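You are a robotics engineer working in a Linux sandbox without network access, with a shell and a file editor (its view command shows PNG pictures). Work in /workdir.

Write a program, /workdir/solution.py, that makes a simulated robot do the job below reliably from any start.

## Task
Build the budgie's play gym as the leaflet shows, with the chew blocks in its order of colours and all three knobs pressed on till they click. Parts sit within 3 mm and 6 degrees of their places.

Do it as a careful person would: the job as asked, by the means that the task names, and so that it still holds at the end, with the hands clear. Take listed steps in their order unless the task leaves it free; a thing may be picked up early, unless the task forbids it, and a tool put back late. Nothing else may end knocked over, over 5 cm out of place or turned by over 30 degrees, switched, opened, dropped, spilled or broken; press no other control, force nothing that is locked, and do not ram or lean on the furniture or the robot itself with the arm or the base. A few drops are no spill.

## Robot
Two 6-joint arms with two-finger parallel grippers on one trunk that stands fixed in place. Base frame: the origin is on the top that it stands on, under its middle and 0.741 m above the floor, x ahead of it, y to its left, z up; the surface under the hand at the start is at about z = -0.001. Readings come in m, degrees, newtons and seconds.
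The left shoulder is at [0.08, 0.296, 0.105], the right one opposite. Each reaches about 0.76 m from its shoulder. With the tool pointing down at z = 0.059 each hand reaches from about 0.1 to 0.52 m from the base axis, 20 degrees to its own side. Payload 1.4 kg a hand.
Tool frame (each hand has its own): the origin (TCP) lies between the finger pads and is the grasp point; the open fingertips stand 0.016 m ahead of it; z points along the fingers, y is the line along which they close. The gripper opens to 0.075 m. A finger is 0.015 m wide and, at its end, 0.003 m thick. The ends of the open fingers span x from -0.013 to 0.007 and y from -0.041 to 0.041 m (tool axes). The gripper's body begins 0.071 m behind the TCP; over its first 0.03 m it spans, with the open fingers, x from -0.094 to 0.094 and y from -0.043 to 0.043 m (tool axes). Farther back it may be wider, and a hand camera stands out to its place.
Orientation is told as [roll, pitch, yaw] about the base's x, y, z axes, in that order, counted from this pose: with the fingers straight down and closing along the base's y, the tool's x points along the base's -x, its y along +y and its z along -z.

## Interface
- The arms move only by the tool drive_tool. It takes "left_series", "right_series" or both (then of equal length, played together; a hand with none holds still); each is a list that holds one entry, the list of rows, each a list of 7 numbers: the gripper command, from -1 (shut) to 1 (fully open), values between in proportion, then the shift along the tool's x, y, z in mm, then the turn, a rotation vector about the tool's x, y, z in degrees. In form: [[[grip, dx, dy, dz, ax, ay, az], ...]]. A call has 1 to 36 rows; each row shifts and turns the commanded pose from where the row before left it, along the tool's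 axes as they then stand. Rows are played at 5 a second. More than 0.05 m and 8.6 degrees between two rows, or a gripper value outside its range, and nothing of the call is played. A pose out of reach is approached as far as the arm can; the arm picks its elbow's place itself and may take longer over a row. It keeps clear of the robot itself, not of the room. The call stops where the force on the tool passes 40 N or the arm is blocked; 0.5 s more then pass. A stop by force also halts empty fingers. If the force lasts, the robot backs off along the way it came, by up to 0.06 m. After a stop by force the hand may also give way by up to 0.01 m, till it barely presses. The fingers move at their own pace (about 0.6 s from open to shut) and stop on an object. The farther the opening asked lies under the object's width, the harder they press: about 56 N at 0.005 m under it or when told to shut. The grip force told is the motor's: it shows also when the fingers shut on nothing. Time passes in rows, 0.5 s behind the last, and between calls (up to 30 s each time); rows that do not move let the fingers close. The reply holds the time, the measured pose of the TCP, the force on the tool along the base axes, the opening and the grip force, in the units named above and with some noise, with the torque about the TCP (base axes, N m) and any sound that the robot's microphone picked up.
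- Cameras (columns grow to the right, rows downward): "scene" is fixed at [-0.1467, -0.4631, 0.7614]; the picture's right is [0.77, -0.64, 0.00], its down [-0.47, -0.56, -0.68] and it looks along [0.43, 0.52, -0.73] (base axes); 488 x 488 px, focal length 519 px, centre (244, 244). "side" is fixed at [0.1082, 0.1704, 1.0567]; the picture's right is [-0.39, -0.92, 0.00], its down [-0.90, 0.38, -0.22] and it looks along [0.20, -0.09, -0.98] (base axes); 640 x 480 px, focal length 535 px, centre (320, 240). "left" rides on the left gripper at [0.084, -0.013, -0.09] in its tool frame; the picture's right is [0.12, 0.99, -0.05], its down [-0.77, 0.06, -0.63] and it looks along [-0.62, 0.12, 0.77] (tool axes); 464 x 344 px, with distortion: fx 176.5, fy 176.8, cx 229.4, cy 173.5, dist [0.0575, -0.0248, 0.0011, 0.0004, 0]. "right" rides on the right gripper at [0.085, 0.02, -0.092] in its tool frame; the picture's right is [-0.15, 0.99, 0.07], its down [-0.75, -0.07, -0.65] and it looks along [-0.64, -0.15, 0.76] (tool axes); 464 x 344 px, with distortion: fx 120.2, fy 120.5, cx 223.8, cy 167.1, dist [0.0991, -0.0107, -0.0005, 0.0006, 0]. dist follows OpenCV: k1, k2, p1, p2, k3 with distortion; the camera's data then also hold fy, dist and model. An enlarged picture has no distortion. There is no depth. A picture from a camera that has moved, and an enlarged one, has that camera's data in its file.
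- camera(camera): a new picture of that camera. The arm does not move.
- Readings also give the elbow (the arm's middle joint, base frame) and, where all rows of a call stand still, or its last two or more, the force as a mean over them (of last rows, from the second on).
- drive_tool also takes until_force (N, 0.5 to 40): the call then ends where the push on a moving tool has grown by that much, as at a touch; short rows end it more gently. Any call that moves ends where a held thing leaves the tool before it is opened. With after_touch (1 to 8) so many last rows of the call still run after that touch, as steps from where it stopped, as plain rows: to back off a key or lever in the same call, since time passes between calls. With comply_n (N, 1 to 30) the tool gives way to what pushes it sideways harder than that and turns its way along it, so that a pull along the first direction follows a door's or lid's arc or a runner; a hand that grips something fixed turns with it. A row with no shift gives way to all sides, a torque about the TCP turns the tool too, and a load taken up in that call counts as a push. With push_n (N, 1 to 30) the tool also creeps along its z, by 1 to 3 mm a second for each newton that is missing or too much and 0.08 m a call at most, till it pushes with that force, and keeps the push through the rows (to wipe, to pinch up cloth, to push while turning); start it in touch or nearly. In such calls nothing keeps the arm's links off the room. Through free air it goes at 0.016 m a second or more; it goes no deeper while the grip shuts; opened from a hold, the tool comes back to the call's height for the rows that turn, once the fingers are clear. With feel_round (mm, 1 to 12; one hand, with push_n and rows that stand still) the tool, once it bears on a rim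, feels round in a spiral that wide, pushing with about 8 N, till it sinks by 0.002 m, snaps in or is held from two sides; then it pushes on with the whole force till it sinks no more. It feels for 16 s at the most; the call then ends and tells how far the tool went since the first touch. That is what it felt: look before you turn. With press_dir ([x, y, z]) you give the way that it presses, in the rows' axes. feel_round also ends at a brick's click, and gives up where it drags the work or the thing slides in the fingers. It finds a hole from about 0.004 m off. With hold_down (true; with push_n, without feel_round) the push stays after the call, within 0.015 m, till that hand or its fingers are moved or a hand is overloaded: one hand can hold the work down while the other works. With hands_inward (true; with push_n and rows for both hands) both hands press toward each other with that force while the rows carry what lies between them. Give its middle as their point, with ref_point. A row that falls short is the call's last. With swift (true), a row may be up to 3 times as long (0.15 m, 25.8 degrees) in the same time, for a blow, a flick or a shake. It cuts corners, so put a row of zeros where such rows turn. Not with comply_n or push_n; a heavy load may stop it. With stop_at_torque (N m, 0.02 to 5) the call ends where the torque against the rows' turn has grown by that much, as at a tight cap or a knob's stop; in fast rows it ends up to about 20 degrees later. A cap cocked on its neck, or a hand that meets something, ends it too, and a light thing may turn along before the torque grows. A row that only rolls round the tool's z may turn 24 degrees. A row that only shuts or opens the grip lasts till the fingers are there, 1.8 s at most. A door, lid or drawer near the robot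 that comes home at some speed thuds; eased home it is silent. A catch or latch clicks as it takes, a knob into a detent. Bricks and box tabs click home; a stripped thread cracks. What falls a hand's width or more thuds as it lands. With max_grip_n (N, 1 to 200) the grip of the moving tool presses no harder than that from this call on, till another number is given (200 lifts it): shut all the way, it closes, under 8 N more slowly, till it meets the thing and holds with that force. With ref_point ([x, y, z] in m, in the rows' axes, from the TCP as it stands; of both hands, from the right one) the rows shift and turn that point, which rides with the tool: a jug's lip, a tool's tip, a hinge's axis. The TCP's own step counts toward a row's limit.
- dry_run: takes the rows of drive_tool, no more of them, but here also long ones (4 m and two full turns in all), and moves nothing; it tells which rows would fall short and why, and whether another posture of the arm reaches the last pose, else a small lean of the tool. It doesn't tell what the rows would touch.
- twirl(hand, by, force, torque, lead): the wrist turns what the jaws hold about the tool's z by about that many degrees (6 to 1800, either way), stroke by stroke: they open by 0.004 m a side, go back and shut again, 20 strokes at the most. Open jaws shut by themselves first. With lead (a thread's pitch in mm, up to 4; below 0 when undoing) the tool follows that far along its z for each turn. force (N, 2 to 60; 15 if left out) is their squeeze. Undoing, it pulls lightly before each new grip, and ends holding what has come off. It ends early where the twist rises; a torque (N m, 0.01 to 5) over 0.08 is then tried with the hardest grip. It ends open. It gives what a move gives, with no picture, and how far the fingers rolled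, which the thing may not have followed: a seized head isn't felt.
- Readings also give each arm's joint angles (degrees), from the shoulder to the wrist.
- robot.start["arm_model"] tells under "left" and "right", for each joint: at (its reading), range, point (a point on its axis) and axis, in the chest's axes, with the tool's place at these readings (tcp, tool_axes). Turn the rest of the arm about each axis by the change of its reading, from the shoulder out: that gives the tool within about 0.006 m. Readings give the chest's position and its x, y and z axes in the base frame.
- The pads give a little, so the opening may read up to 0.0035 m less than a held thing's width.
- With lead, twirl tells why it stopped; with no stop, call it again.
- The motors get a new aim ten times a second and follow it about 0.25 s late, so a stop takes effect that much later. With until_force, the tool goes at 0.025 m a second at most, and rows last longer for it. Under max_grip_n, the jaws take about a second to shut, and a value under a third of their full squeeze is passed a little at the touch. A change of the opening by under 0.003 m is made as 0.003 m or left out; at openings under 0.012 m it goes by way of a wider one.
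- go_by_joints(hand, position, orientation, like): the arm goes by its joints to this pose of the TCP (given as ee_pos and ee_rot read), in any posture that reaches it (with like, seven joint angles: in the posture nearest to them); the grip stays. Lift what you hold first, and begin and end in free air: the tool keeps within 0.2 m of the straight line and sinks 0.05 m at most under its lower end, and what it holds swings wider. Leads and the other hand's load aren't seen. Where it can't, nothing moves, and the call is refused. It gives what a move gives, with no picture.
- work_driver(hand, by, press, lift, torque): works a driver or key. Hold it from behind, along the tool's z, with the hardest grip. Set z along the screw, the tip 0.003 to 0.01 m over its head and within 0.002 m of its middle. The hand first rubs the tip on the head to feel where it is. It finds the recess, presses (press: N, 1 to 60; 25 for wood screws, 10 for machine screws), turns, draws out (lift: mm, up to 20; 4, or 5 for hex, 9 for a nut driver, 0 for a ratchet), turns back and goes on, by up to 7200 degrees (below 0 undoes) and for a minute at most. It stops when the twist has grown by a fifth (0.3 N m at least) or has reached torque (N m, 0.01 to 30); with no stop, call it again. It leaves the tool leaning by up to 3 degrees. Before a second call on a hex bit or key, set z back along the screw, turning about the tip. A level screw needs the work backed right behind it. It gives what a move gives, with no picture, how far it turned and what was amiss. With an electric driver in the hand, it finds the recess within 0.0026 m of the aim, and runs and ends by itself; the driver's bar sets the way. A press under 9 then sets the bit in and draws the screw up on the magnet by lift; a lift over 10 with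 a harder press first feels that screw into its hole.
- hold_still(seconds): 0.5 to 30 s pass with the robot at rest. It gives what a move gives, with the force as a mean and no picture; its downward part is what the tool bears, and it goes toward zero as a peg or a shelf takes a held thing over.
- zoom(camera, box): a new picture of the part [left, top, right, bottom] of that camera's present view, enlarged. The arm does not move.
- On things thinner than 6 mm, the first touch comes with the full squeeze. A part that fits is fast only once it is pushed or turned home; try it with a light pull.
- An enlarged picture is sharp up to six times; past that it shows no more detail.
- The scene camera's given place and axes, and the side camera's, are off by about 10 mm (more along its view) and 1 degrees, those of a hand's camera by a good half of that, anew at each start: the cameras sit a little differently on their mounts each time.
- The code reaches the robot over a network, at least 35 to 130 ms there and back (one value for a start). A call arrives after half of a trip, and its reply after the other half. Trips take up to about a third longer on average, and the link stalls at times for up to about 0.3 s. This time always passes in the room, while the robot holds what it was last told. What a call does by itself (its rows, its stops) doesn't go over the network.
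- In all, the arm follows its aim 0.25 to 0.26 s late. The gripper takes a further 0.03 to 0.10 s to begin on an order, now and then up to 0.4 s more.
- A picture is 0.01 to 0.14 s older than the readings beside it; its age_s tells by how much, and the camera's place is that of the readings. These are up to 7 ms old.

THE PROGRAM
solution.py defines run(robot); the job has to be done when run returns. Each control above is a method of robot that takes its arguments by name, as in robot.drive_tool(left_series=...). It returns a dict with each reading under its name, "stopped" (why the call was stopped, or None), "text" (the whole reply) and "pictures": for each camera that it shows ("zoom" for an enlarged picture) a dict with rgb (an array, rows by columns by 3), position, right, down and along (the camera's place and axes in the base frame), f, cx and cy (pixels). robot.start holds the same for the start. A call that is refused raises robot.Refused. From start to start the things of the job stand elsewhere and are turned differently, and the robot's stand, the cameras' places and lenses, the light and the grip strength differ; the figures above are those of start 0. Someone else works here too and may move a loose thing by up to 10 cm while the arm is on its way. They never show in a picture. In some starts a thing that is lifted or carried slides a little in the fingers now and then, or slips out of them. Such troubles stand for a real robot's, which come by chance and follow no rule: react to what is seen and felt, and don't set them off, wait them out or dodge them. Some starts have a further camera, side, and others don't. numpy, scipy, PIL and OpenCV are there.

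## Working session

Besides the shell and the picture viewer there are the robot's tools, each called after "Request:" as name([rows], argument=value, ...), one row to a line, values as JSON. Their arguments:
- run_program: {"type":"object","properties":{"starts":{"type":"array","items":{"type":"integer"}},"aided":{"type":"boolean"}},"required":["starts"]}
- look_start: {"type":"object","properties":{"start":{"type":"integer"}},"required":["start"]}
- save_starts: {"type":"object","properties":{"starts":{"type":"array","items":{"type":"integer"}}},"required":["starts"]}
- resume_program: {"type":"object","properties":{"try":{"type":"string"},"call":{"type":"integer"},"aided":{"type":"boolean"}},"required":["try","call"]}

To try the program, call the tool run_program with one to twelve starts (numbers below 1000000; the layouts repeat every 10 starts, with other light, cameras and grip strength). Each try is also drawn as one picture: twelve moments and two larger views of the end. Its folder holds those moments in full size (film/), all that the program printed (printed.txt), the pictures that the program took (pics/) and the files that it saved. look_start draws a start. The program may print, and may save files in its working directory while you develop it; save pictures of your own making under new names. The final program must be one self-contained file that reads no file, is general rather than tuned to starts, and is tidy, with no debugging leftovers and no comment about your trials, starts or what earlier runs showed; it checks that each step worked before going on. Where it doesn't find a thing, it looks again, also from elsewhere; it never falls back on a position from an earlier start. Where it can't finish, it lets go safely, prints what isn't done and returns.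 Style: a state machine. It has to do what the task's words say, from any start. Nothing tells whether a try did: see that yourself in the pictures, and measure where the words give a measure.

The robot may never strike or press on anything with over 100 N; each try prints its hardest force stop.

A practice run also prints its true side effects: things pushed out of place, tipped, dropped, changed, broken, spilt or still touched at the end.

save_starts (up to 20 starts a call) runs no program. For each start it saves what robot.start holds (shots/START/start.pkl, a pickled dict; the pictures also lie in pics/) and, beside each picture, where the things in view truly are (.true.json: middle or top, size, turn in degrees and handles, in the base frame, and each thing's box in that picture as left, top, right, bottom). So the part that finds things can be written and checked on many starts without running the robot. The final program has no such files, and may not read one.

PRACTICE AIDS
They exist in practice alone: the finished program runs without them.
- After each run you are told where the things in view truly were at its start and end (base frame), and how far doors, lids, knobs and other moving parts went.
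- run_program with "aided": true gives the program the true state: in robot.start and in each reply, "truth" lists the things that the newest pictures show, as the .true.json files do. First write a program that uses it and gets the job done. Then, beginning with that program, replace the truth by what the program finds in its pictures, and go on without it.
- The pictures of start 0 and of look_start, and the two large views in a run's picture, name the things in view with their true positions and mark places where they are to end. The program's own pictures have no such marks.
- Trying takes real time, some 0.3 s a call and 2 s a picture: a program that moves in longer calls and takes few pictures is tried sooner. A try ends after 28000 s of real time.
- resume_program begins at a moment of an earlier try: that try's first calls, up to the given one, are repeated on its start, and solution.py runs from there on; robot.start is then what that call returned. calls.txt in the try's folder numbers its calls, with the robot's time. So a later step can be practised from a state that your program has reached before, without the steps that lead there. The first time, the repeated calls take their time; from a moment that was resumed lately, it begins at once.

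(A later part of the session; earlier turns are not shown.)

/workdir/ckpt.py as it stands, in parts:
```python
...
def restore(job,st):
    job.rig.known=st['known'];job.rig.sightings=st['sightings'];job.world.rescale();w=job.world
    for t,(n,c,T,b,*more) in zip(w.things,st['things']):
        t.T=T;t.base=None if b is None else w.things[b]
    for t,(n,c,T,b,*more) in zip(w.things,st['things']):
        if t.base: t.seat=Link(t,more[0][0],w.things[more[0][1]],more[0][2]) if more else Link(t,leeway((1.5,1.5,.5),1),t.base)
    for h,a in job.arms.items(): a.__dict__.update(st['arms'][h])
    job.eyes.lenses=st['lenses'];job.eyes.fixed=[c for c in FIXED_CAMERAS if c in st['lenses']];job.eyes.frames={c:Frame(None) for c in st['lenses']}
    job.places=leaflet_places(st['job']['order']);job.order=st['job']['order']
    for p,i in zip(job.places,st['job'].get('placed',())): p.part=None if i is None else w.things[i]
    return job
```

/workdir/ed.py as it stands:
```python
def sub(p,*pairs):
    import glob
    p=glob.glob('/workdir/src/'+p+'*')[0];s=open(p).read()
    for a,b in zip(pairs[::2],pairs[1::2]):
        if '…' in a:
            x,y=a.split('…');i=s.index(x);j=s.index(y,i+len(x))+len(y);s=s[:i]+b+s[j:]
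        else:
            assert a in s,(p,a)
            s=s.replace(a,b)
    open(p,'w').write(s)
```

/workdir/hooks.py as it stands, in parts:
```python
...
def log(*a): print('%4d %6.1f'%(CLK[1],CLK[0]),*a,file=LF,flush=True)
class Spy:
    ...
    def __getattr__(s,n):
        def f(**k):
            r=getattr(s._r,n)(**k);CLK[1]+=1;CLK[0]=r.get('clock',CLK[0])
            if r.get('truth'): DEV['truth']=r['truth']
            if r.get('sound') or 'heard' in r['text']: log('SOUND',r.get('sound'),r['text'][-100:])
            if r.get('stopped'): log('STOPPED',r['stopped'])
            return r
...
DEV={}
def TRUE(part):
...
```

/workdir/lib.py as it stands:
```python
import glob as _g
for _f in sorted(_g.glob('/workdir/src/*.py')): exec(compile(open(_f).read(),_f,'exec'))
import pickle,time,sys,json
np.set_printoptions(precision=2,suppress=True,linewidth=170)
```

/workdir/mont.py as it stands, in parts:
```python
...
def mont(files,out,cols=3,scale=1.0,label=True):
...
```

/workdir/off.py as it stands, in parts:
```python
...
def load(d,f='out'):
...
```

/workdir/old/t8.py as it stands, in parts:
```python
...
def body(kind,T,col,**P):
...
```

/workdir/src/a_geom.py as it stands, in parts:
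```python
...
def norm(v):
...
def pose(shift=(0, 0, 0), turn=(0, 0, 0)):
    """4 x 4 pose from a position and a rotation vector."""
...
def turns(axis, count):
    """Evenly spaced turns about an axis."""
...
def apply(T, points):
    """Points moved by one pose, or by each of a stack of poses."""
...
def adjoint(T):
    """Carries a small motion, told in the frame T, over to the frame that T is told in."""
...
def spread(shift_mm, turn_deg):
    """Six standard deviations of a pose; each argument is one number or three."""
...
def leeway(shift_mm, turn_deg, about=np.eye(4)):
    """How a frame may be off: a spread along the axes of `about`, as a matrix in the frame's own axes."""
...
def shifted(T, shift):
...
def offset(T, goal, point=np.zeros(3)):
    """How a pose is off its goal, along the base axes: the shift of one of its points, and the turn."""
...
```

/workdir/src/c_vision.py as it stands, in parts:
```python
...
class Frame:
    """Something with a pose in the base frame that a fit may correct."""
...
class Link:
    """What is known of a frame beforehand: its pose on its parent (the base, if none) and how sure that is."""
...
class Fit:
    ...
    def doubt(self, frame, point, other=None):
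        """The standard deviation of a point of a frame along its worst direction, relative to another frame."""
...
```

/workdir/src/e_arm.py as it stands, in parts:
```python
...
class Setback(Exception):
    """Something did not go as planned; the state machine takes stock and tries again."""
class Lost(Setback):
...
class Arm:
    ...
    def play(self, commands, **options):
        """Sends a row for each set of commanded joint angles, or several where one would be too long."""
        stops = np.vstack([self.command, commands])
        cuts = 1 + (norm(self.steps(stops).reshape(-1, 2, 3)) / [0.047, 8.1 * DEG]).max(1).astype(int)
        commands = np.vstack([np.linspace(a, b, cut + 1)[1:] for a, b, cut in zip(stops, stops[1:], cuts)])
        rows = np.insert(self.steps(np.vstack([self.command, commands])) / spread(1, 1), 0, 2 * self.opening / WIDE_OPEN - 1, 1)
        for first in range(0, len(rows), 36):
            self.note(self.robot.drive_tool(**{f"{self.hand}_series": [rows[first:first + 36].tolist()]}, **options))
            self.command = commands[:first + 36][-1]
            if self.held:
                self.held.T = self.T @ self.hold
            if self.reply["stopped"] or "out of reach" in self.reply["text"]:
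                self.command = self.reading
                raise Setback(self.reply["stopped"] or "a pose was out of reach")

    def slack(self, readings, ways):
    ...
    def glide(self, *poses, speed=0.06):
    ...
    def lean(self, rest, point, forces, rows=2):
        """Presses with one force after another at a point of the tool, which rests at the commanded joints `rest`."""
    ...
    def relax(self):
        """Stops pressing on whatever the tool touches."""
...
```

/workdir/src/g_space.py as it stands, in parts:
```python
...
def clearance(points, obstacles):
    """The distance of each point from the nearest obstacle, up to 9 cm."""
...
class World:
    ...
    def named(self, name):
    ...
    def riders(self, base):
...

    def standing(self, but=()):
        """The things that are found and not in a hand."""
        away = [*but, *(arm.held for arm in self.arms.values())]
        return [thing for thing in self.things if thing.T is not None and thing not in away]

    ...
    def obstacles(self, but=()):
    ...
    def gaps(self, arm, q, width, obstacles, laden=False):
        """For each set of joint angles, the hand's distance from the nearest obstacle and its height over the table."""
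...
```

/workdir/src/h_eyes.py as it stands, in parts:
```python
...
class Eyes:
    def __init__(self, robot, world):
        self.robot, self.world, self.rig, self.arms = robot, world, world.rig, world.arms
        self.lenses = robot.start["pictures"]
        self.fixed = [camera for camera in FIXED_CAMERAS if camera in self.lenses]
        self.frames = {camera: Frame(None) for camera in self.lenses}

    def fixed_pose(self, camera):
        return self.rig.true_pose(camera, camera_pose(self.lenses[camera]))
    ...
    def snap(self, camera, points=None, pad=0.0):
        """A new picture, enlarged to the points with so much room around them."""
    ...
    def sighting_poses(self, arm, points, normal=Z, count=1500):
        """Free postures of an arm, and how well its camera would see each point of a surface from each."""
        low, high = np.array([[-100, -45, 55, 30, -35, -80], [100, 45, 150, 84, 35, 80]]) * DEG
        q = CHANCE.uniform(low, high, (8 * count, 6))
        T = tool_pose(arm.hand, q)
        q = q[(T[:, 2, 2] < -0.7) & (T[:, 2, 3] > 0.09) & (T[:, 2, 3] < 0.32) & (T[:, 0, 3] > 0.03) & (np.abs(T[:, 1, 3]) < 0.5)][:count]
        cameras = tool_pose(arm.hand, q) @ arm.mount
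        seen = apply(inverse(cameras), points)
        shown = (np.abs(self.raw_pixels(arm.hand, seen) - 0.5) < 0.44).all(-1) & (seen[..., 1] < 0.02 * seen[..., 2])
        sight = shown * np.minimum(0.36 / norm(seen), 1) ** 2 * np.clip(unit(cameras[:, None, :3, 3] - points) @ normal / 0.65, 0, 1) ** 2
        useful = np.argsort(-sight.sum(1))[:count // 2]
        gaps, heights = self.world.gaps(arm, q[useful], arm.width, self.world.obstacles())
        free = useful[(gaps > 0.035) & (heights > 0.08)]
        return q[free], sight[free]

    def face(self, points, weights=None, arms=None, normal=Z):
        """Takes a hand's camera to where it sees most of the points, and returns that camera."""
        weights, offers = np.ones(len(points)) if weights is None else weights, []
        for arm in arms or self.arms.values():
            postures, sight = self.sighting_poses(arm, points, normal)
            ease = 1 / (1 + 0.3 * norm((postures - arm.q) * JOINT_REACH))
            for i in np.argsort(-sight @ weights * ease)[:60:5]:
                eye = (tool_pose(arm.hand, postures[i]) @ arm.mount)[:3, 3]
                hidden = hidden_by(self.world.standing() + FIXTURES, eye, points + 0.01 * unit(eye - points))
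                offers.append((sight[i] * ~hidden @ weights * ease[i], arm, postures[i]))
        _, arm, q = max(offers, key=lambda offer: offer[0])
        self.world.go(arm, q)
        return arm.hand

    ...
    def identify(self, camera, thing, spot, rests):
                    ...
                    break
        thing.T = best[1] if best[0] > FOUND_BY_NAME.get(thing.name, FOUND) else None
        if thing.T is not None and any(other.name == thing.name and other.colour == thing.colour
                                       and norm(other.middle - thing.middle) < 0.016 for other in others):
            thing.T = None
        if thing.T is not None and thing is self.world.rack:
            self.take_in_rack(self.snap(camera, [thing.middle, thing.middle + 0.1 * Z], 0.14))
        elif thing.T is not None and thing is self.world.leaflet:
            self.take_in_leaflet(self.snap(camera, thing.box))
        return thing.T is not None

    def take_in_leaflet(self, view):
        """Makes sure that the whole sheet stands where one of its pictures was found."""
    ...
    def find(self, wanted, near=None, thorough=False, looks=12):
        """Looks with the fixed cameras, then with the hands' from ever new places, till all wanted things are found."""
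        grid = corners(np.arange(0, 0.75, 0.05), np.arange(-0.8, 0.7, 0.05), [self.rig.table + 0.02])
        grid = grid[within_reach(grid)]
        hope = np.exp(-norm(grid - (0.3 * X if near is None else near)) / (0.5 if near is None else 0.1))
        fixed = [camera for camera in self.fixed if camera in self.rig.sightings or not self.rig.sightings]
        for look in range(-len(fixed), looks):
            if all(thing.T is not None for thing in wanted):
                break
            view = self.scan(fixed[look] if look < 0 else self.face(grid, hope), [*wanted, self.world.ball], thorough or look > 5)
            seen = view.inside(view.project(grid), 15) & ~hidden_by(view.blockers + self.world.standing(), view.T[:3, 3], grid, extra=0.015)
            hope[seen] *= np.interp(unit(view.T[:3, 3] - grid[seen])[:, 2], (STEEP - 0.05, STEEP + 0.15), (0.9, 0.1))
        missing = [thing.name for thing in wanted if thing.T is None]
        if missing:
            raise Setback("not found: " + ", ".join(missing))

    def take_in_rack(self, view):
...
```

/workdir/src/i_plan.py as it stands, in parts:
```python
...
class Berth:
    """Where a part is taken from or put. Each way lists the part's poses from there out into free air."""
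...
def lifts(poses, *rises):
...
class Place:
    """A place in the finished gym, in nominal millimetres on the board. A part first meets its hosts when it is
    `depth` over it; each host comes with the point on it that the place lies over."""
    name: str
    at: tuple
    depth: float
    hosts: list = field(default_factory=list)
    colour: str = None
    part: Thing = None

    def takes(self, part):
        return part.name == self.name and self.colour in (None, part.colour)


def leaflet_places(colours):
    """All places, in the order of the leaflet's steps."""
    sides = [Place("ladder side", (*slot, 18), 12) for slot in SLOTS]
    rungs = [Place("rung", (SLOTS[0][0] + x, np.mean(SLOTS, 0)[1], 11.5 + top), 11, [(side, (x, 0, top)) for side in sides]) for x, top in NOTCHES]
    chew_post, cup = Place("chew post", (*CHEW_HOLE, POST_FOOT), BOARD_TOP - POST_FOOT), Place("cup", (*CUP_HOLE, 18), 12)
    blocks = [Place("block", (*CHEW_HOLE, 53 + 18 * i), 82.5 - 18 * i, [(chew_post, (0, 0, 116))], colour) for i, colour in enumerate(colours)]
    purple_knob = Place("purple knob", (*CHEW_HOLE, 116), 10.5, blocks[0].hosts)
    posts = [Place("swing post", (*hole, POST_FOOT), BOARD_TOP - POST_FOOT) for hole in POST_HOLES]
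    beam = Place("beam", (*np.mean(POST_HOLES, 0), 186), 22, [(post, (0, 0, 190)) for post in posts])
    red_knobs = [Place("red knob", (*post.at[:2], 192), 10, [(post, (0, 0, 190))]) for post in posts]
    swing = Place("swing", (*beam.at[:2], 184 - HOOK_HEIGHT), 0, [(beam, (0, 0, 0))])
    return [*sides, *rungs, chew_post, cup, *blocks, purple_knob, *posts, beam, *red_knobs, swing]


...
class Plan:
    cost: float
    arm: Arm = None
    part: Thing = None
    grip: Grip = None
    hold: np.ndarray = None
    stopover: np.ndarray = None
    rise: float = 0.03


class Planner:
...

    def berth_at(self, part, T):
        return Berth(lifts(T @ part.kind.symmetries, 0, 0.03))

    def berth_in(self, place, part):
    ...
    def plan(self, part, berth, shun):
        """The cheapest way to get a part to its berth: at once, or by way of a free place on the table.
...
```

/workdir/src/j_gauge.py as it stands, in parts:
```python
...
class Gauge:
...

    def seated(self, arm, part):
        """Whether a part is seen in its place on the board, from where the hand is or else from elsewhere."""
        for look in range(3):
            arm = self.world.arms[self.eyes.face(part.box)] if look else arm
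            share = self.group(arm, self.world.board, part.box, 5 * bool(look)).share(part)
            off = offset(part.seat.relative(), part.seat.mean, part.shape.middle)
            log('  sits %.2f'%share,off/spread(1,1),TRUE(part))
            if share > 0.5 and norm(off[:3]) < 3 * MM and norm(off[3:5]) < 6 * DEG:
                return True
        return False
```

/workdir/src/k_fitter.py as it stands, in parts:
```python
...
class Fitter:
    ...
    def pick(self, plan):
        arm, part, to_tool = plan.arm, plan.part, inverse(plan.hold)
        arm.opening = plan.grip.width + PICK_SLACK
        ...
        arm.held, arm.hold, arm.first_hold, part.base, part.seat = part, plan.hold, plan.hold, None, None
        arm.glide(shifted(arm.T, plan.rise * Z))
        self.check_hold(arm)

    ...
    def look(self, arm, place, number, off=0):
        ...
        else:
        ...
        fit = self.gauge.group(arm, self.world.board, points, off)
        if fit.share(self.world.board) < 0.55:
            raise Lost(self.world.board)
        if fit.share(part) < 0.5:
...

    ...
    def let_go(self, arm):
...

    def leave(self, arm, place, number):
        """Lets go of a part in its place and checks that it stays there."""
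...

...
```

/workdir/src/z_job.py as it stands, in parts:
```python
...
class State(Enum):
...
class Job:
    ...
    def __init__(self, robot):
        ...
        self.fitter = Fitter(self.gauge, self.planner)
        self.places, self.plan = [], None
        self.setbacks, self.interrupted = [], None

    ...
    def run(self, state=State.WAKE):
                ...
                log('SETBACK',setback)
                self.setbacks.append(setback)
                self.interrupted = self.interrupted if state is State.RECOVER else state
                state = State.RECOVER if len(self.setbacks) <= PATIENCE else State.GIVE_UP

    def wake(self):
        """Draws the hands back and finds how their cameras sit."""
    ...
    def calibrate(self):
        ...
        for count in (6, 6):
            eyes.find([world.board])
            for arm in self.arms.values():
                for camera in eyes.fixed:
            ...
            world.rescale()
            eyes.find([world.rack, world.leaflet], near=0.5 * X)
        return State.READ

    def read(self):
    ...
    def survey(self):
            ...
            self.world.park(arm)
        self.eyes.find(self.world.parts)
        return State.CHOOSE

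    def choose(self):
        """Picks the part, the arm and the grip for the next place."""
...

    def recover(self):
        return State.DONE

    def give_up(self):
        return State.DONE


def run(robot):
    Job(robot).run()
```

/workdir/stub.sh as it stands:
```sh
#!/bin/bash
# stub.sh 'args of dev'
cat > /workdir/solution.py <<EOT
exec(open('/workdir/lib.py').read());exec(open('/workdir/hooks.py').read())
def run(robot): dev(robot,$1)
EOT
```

View /workdir/v/a.png

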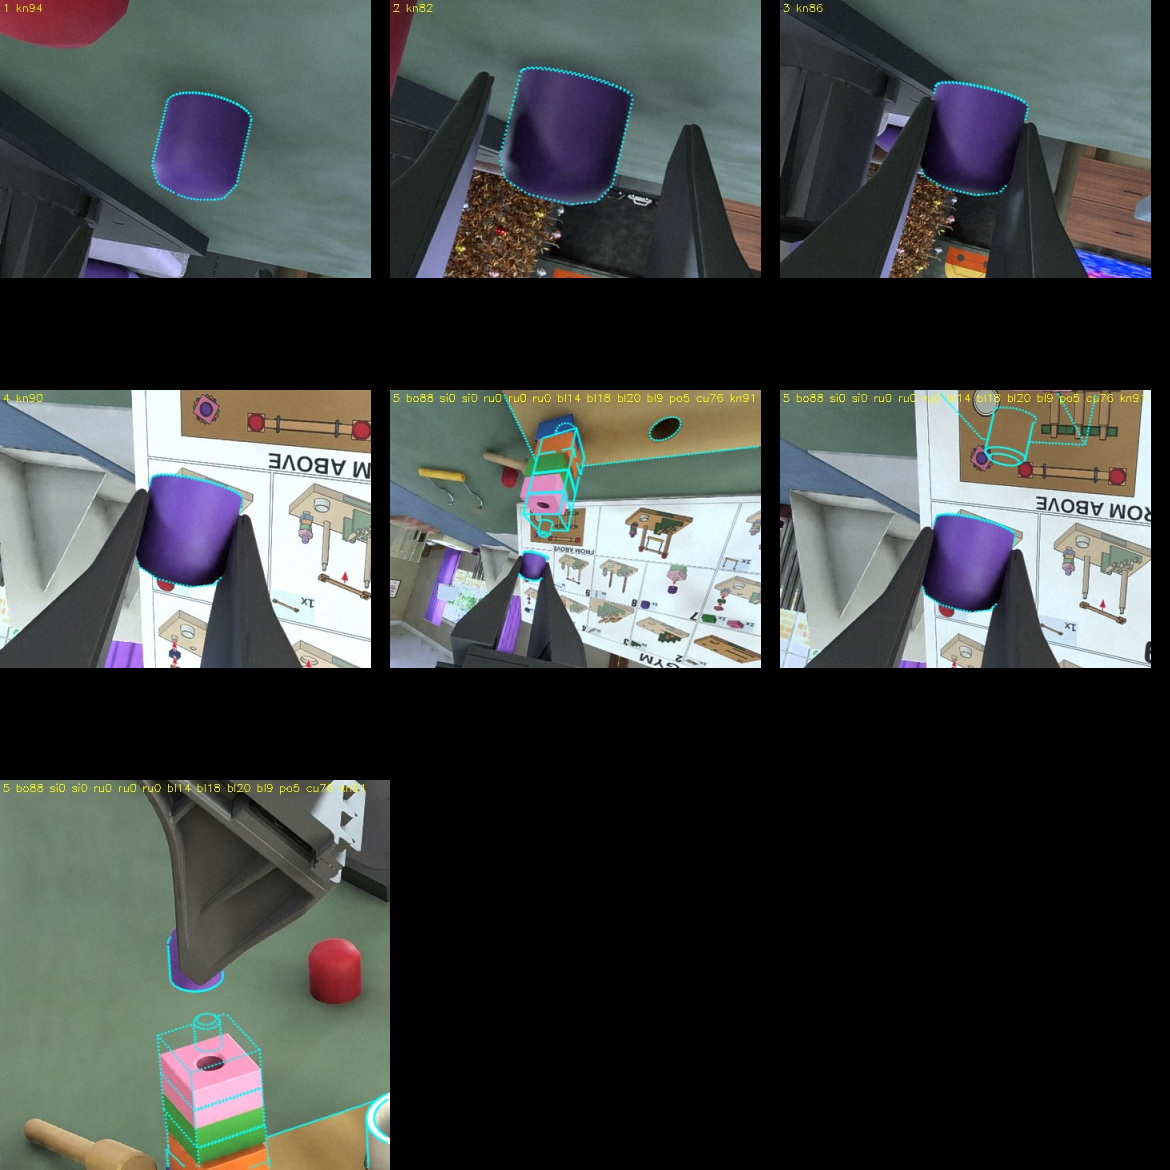

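```bash
cd /workdir && python3 -c "
from mont import mont
mont(['runs/024_start133/film/10_664s.png','runs/024_start133/film/11_710s.png'],'v/a.png',2,1,False)"; cat runs/024_start133/printed.txt | head; ls runs/024_start133
```

```text
FIT: stopped in row 2 (left hand): the force on the tool passed its limit at 205 N (the readings are from after the stop); the commanded pose is now the measured one
calls.txt
ck553.pkl
film
film.png
fits
log.txt
pics
printed.txt
solution.py
```

View /workdir/v/a.png

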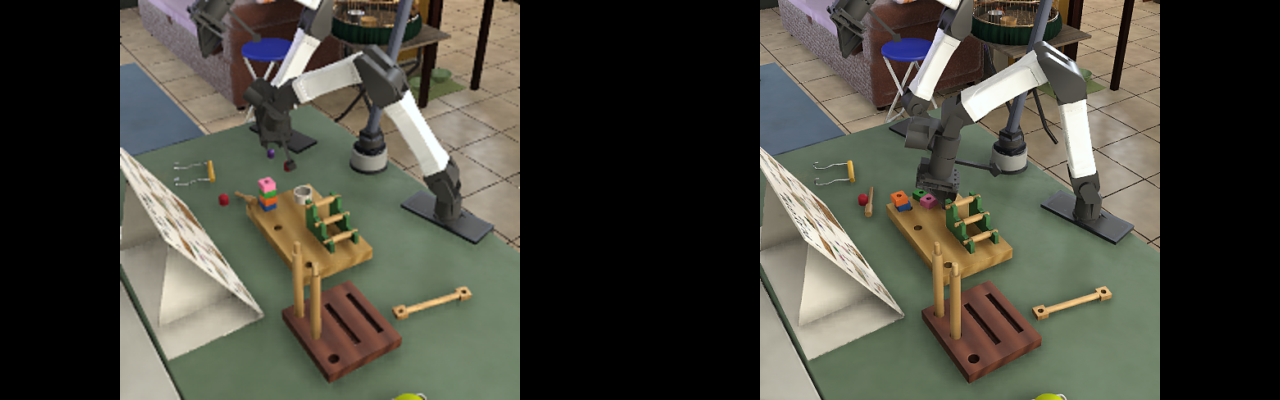

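```bash
cd /workdir && cat > e1.py <<'EOF'
from ed import sub
sub('c','''    def share(self, body, frame=None):…if hits else 0.0
''','''    def hits(self, body):
        """For each point of a body's outline that the views show, whether it lies on an edge."""
        return np.concatenate([[], *(hit for (_, seen), hit in self.support.items() if seen is body)])

    def share(self, body):
        return self.hits(body).sum() / (len(self.hits(body)) + 10)

    def lacks(self, body):
        """Whether the body should show in the views and does not."""
        return len(self.hits(body)) > 60 and self.hits(body).mean() < 0.38
''','''    def doubt(self, frame, point, other=None):…J.T)[-1])
''','''    def doubt(self, frame, point):
        """The standard deviation of a point of a frame along its worst direction."""
        J, rows = adjoint(pose(-point))[:3], self.slots[frame]
        return np.sqrt(np.linalg.eigvalsh(J @ self.covariance[rows, rows] @ J.T)[-1])
''')
sub('e','''            if self.reply["stopped"] or "out of reach" in self.reply["text"]:
                self.command = self.reading
                raise Setback(self.reply["stopped"] or "a pose was out of reach")
''','''            halt = self.reply["stopped"] or ("out of reach" in self.reply["text"] and "a pose was out of reach")
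            if halt:
                self.command = self.reading
            if self.held and self.width < 4 * MM:
                dropped, self.held = self.held, None
                raise Lost(dropped)
            if halt:
                raise Setback(halt)
''')
sub('h','''arm.width, self.world.obstacles())
        free = useful[(gaps > 0.035) & (heights > 0.08)]''','''arm.width, self.world.obstacles(), True)
        free = useful[(gaps > 0.035) & (heights > 0.08)]''',
'''        for arm in arms or self.arms.values():
''','''        for arm in [arm for arm in self.arms.values() if not arm.held]:
''','weights=None, arms=None, normal=Z','weights=None, normal=Z',
'''        missing = [thing.name for thing in wanted if thing.T is None]
        if missing:
            raise Setback("not found: " + ", ".join(missing))
''','''        return all(thing.T is not None for thing in wanted)
''','''        """Finds which way round the rack stands…rack)

    def calibrate_mount''','''        """Finds which way round the rack stands and, the first time, which post is in which of its holes."""
        world, rack = self.world, self.world.rack
        loads = [{part: part.seat.mean for part in world.riders(rack)}]
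        if not self.rack_known:
            sides, tall, short = world.named("ladder side"), world.named("swing post"), world.named("chew post")
            seats = [pose(np.multiply(place, world.scale * MM)) for place in RACK_SLOTS + RACK_HOLES]
            loads = [dict(zip(sides + tall[:hole] + short + tall[hole:], seats)) for hole in range(3)]
        best = (FOUND, None, {})
        for rack.T, load in itertools.product(rack.T @ turns(Z, 4), loads):
            for part, seat in load.items():
                part.T = rack.T @ seat
            links = [Link(rack, leeway(4, (0.5, 0.5, 2)))] + [Link(part, leeway((0.8, 0.8, 0.3), 0.4), rack) for part in load]
            fit = Fit([(view, body) for body in (rack, *load)], links, world.standing(), (1.5, 0.5, 0))
            shares = [fit.share(body) for body in (rack, *load)]
            best = max(best, (0.7 * np.mean(shares) + 0.3 * min(shares), rack.T, load), key=lambda entry: entry[0])
        for part in loads[0]:
            part.T = None
        for part, seat in best[2].items():
            part.base, part.seat, self.rack_known = rack, Link(part, leeway((1.5, 1.5, 0.5), 1), rack, seat), True
        world.put(rack, best[1])

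    def calibrate_mount''','''        self.frames = {camera: Frame(None) for camera in self.lenses}
''','''        self.frames = {camera: Frame(None) for camera in self.lenses}
        self.rack_known = False
''','''            self.take_in_leaflet(self.snap(camera, thing.box))
''','''            self.take_in_leaflet(self.snap(camera, thing.box))
        self.world.put(thing, thing.T)
''')
sub('g','''    def standing(self''','''    def put(self, thing, T):
        """Gives a thing a new pose, or None if it is lost, and takes along all that it carries."""
        thing.T = T
        for part in self.parts:
            if part.seat and part.seat.parent is thing:
                self.put(part, None if T is None else T @ part.seat.mean)

    def standing(self''')
sub('k','''        if fit.share(self.world.board) < 0.55:
''','''        if fit.share(self.world.board) < 0.55 or any(fit.lacks(below.part) for below in place.supports):
''','''        for push in range(6, 40, 4):…        arm.relax()
''','''        for push in range(4, 40, 4):
            before = part.middle
            if not clicked:
                arm.lean(rest, part.middle, [-push * Z], 3)
                clicked = "click" in arm.reply["text"]
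                log('  pushed',push,offset(part.T,way[0])/spread(1,1),arm.reply[arm.hand+'_contact_force'],TRUE(part),arm.reply['text'][-150:] if clicked else '')
            if norm(part.middle - before) > 9 * MM:
                break
        arm.relax()
''','''    def leave(self''','''    def back_off(self, arm):
        """Gets a hand out from among things: straight up with what it holds, else backward with open fingers."""
        arm.relax()
        if arm.held:
            arm.glide(shifted(arm.T, self.planner.rise(arm.held, arm.held.T) * Z))
        elif min(self.world.gaps(arm, arm.q[None], arm.width, self.world.obstacles())) < 0.015:
            self.let_go(arm)

    def leave(self''','''        arm.glide(shifted(arm.T, plan.rise * Z))''','''        arm.glide(shifted(arm.T, self.planner.rise(part, part.T) * Z))''')
sub('i','''    rise: float = 0.03
''','','''    def berth_at(self, part, T):
        return Berth(lifts(T @ part.kind.symmetries, 0, 0.03))''','''    def rise(self, part, T):
        """How far a part must be lifted from a pose to come free of what it stands in or is threaded on."""
        rises = np.arange(0.03, 0.12, 0.01)
        points = apply(T, part.shape.skin) + (rises[:, None, None] - 0.008) * Z
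        return rises[np.argmax(clearance(points, self.world.obstacles([part])).min(1) > 2 * MM)]

    def berth_at(self, part, T):
        return Berth(lifts(T @ part.kind.symmetries, 0, self.rise(part, T)))''',
'''    part: Thing = None

    def takes''','''    under: "Place" = None
    part: Thing = None

    @property
    def supports(self):
        return [host for host, _ in self.hosts] + [self.under] * bool(self.under)

    def takes''','''    posts = [Place("swing post"''','''    for under, place in zip(blocks, [*blocks[1:], purple_knob]):
        place.under = under
    posts = [Place("swing post"''','''[(post, (0, 0, 190))]) for post in posts]''','''[(post, (0, 0, 190))], under=beam) for post in posts]''')
sub('j','''    def seated(self''','''    def check(self, base):
        """Looks the board or the rack over from two sides, and returns those of it and its riders that aren't there."""
        group = [base, *self.world.riders(base)]
        points, best = np.array([body.middle for body in group] + [*base.box]), {}
        for _ in range(2):
            fit = self.group(self.world.arms[self.eyes.face(points)], base, points, 8)
            best |= {body: max(fit.share(body), best.get(body, 0)) for body in group if len(fit.hits(body)) > 40}
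            if min(best.get(body, 0) for body in group) > 0.55:
                break
        return [body for body, share in best.items() if share < (0.6 if body is base else 0.45)]

    def seated(self''')
sub('z','''            eyes.find([world.board])
''','''            self.require([world.board])
''','''            eyes.find([world.rack, world.leaflet], near=0.5 * X)
''','''            self.require([world.rack, world.leaflet], 0.5 * X)
''','''    def wake(self):''','''    def require(self, things, near=None):
        if not self.eyes.find(things, near):
            raise Setback("not found: " + ", ".join(thing.name for thing in things if thing.T is None))

    def forget(self, thing):
        """Notes that a thing has to be looked for, and so has all that was fitted onto it."""
        self.last_seen = self.last_seen if thing.T is None else thing.middle
        thing.base, thing.seat = None, None
        self.world.put(thing, None)
        for place in self.places:
            if place.part and (place.part is thing or not all(below.part for below in place.supports)):
                place.part.T, place.part.base, place.part.seat, place.part = None, None, None, None

    def wake(self):''','''        self.places, self.plan = [], None
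''','''        self.places, self.plan, self.last_seen = [], None, None
''','''        self.eyes.find(self.world.parts)
        return State.CHOOSE
''','''        self.require([self.world.board, self.world.rack], self.last_seen)
        self.eyes.find(self.world.parts, self.last_seen, thorough=self.plan is not None)
        if self.plan and self.plan.arm.held:
            return State.FIT if self.plan.stopover is None and self.place.takes(self.plan.part) else State.SET_DOWN
        if self.place and not self.spares():
            raise Setback(f"no {self.place.name} is to be found")
        return State.CHOOSE
''','''        parts = [part for part in self.world.standing() if…for part in parts]''','''        if not self.spares():
            return State.SURVEY
        plans = [self.planner.plan(part, self.planner.berth_in(self.place, part), 0.7 * len(self.setbacks)) for part in self.spares()]''',
'''    def require(self''','''    def spares(self):
        """The parts at hand that suit the next place."""
        return [part for part in self.world.standing() if self.place.takes(part) and part.base is not self.world.board]

    def require(self''','''    def recover(self):…    def give_up(self):
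        return State.DONE
''','''    def recover(self):
        """Frees the hands and works out what has to be found again."""
        setback, world = self.setbacks[-1], self.world
        for arm in self.arms.values():
            self.fitter.back_off(arm)
        if not self.places:
            return self.interrupted
        if not isinstance(setback, Lost):
            return State.SET_DOWN if self.plan and self.plan.arm.held else State.SURVEY
        if setback.thing.T is not None:
            gone = self.gauge.check(setback.thing)
            for thing in [setback.thing] if setback.thing in gone else gone:
                log('GONE',thing.name)
                self.forget(thing)
        return State.SURVEY

    def give_up(self):
        print("Not done:", ", ".join(place.name for place in self.places if not place.part) or "anything")
        return State.DONE
''','''                self.setbacks.append(setback)
''','''                self.setbacks.append(setback)
                if isinstance(setback, Lost) and setback.thing in self.world.parts:
                    self.forget(setback.thing)
''')
s=open('hooks.py').read()
s=s.replace("if r.get('truth'): DEV['truth']=r['truth']","if r.get('truth'): DEV['truth']=r['truth'];jumps(r['truth'])")
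s+='''
KN={}
def jumps(tr):
    job=DEV.get('job');p=job and job.plan and job.plan.part
    for t in tr:
        k=KN.setdefault(t['name'],[]);c=np.array(t['centre'])
        if not k or min(norm(c-x) for x in k)>0.006:
            mine=any(a.held and norm(a.held.middle-c)<0.03 for a in job.arms.values())
            if not mine and job.plan and k: log('JUMP',t['name'],min(k,key=lambda x:norm(c-x))*1e3,'->',c*1e3,t['tilt'],[(a.T[:3,3]*1e3).round() for a in job.arms.values()])
            k.append(c)
'''
open('hooks.py','w').write(s)
s=open('ckpt.py').read()
s=s.replace("    job.places=leaflet","    job.eyes.rack_known=True\n    job.places=leaflet")
open('ckpt.py','w').write(s)
EOF
python3 e1.py; ./stub.sh ""; python3 -c "
exec(open('off.py').read())
j=load('023_start133','ck553');import time;t=time.time();print(j.choose(),time.time()-t)
j=load('023_start133','ck118');import time;t=time.time();print(j.choose(),time.time()-t, [j.planner.rise(p,p.T) for p in j.world.parts])"; grep -n "\.share(.*,\|doubt(" src/*.py | cut -c1-150
```

```text
PLACE purple knob left 2.9 
State.PICK 0.29383373260498047
PLACE ladder side left 1.2 
State.PICK 0.099853515625 [np.float64(0.03), np.float64(0.03), np.float64(0.03), np.float64(0.03), np.float64(0.03), np.float64(0.03), np.float64(0.03), np.float64(0.03), np.float64(0.03), np.float64(0.03), np.float64(0.03), np.float64(0.03), np.float64(0.03), np.float64(0.03), np.float64(0.03), np.float64(0.03), np.float64(0.03), np.float64(0.03)]
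src/c_vision.py:259:    def doubt(self, frame, point):
src/h_eyes.py:122:                share = Fit([(view, mark)], [Link(mark, close)], others).share(mark) * min(outline(view, mark, others).shown / 0.65,
src/h_eyes.py:205:            shares = [fit.share(body) for body in (rack, *load)]
src/h_eyes.py:224:        good = np.mean([fit.share(finger) for _, finger in pairs]) > FOUND
src/h_eyes.py:238:        good = fit.share(board) > FOUND_BY_NAME["board"] and fit.doubt(board, board.shape.middle) < 2 * MM
src/j_gauge.py:88:            best |= {body: max(fit.share(body), best.get(body, 0)) for body in group if len(fit.hits(body)) > 40}
src/k_fitter.py:24:        if not (self.gauge.group(arm, part.base, part.box, off).share(part) > 0.5 if part.base else self.gauge.loose(arm, part, off
```

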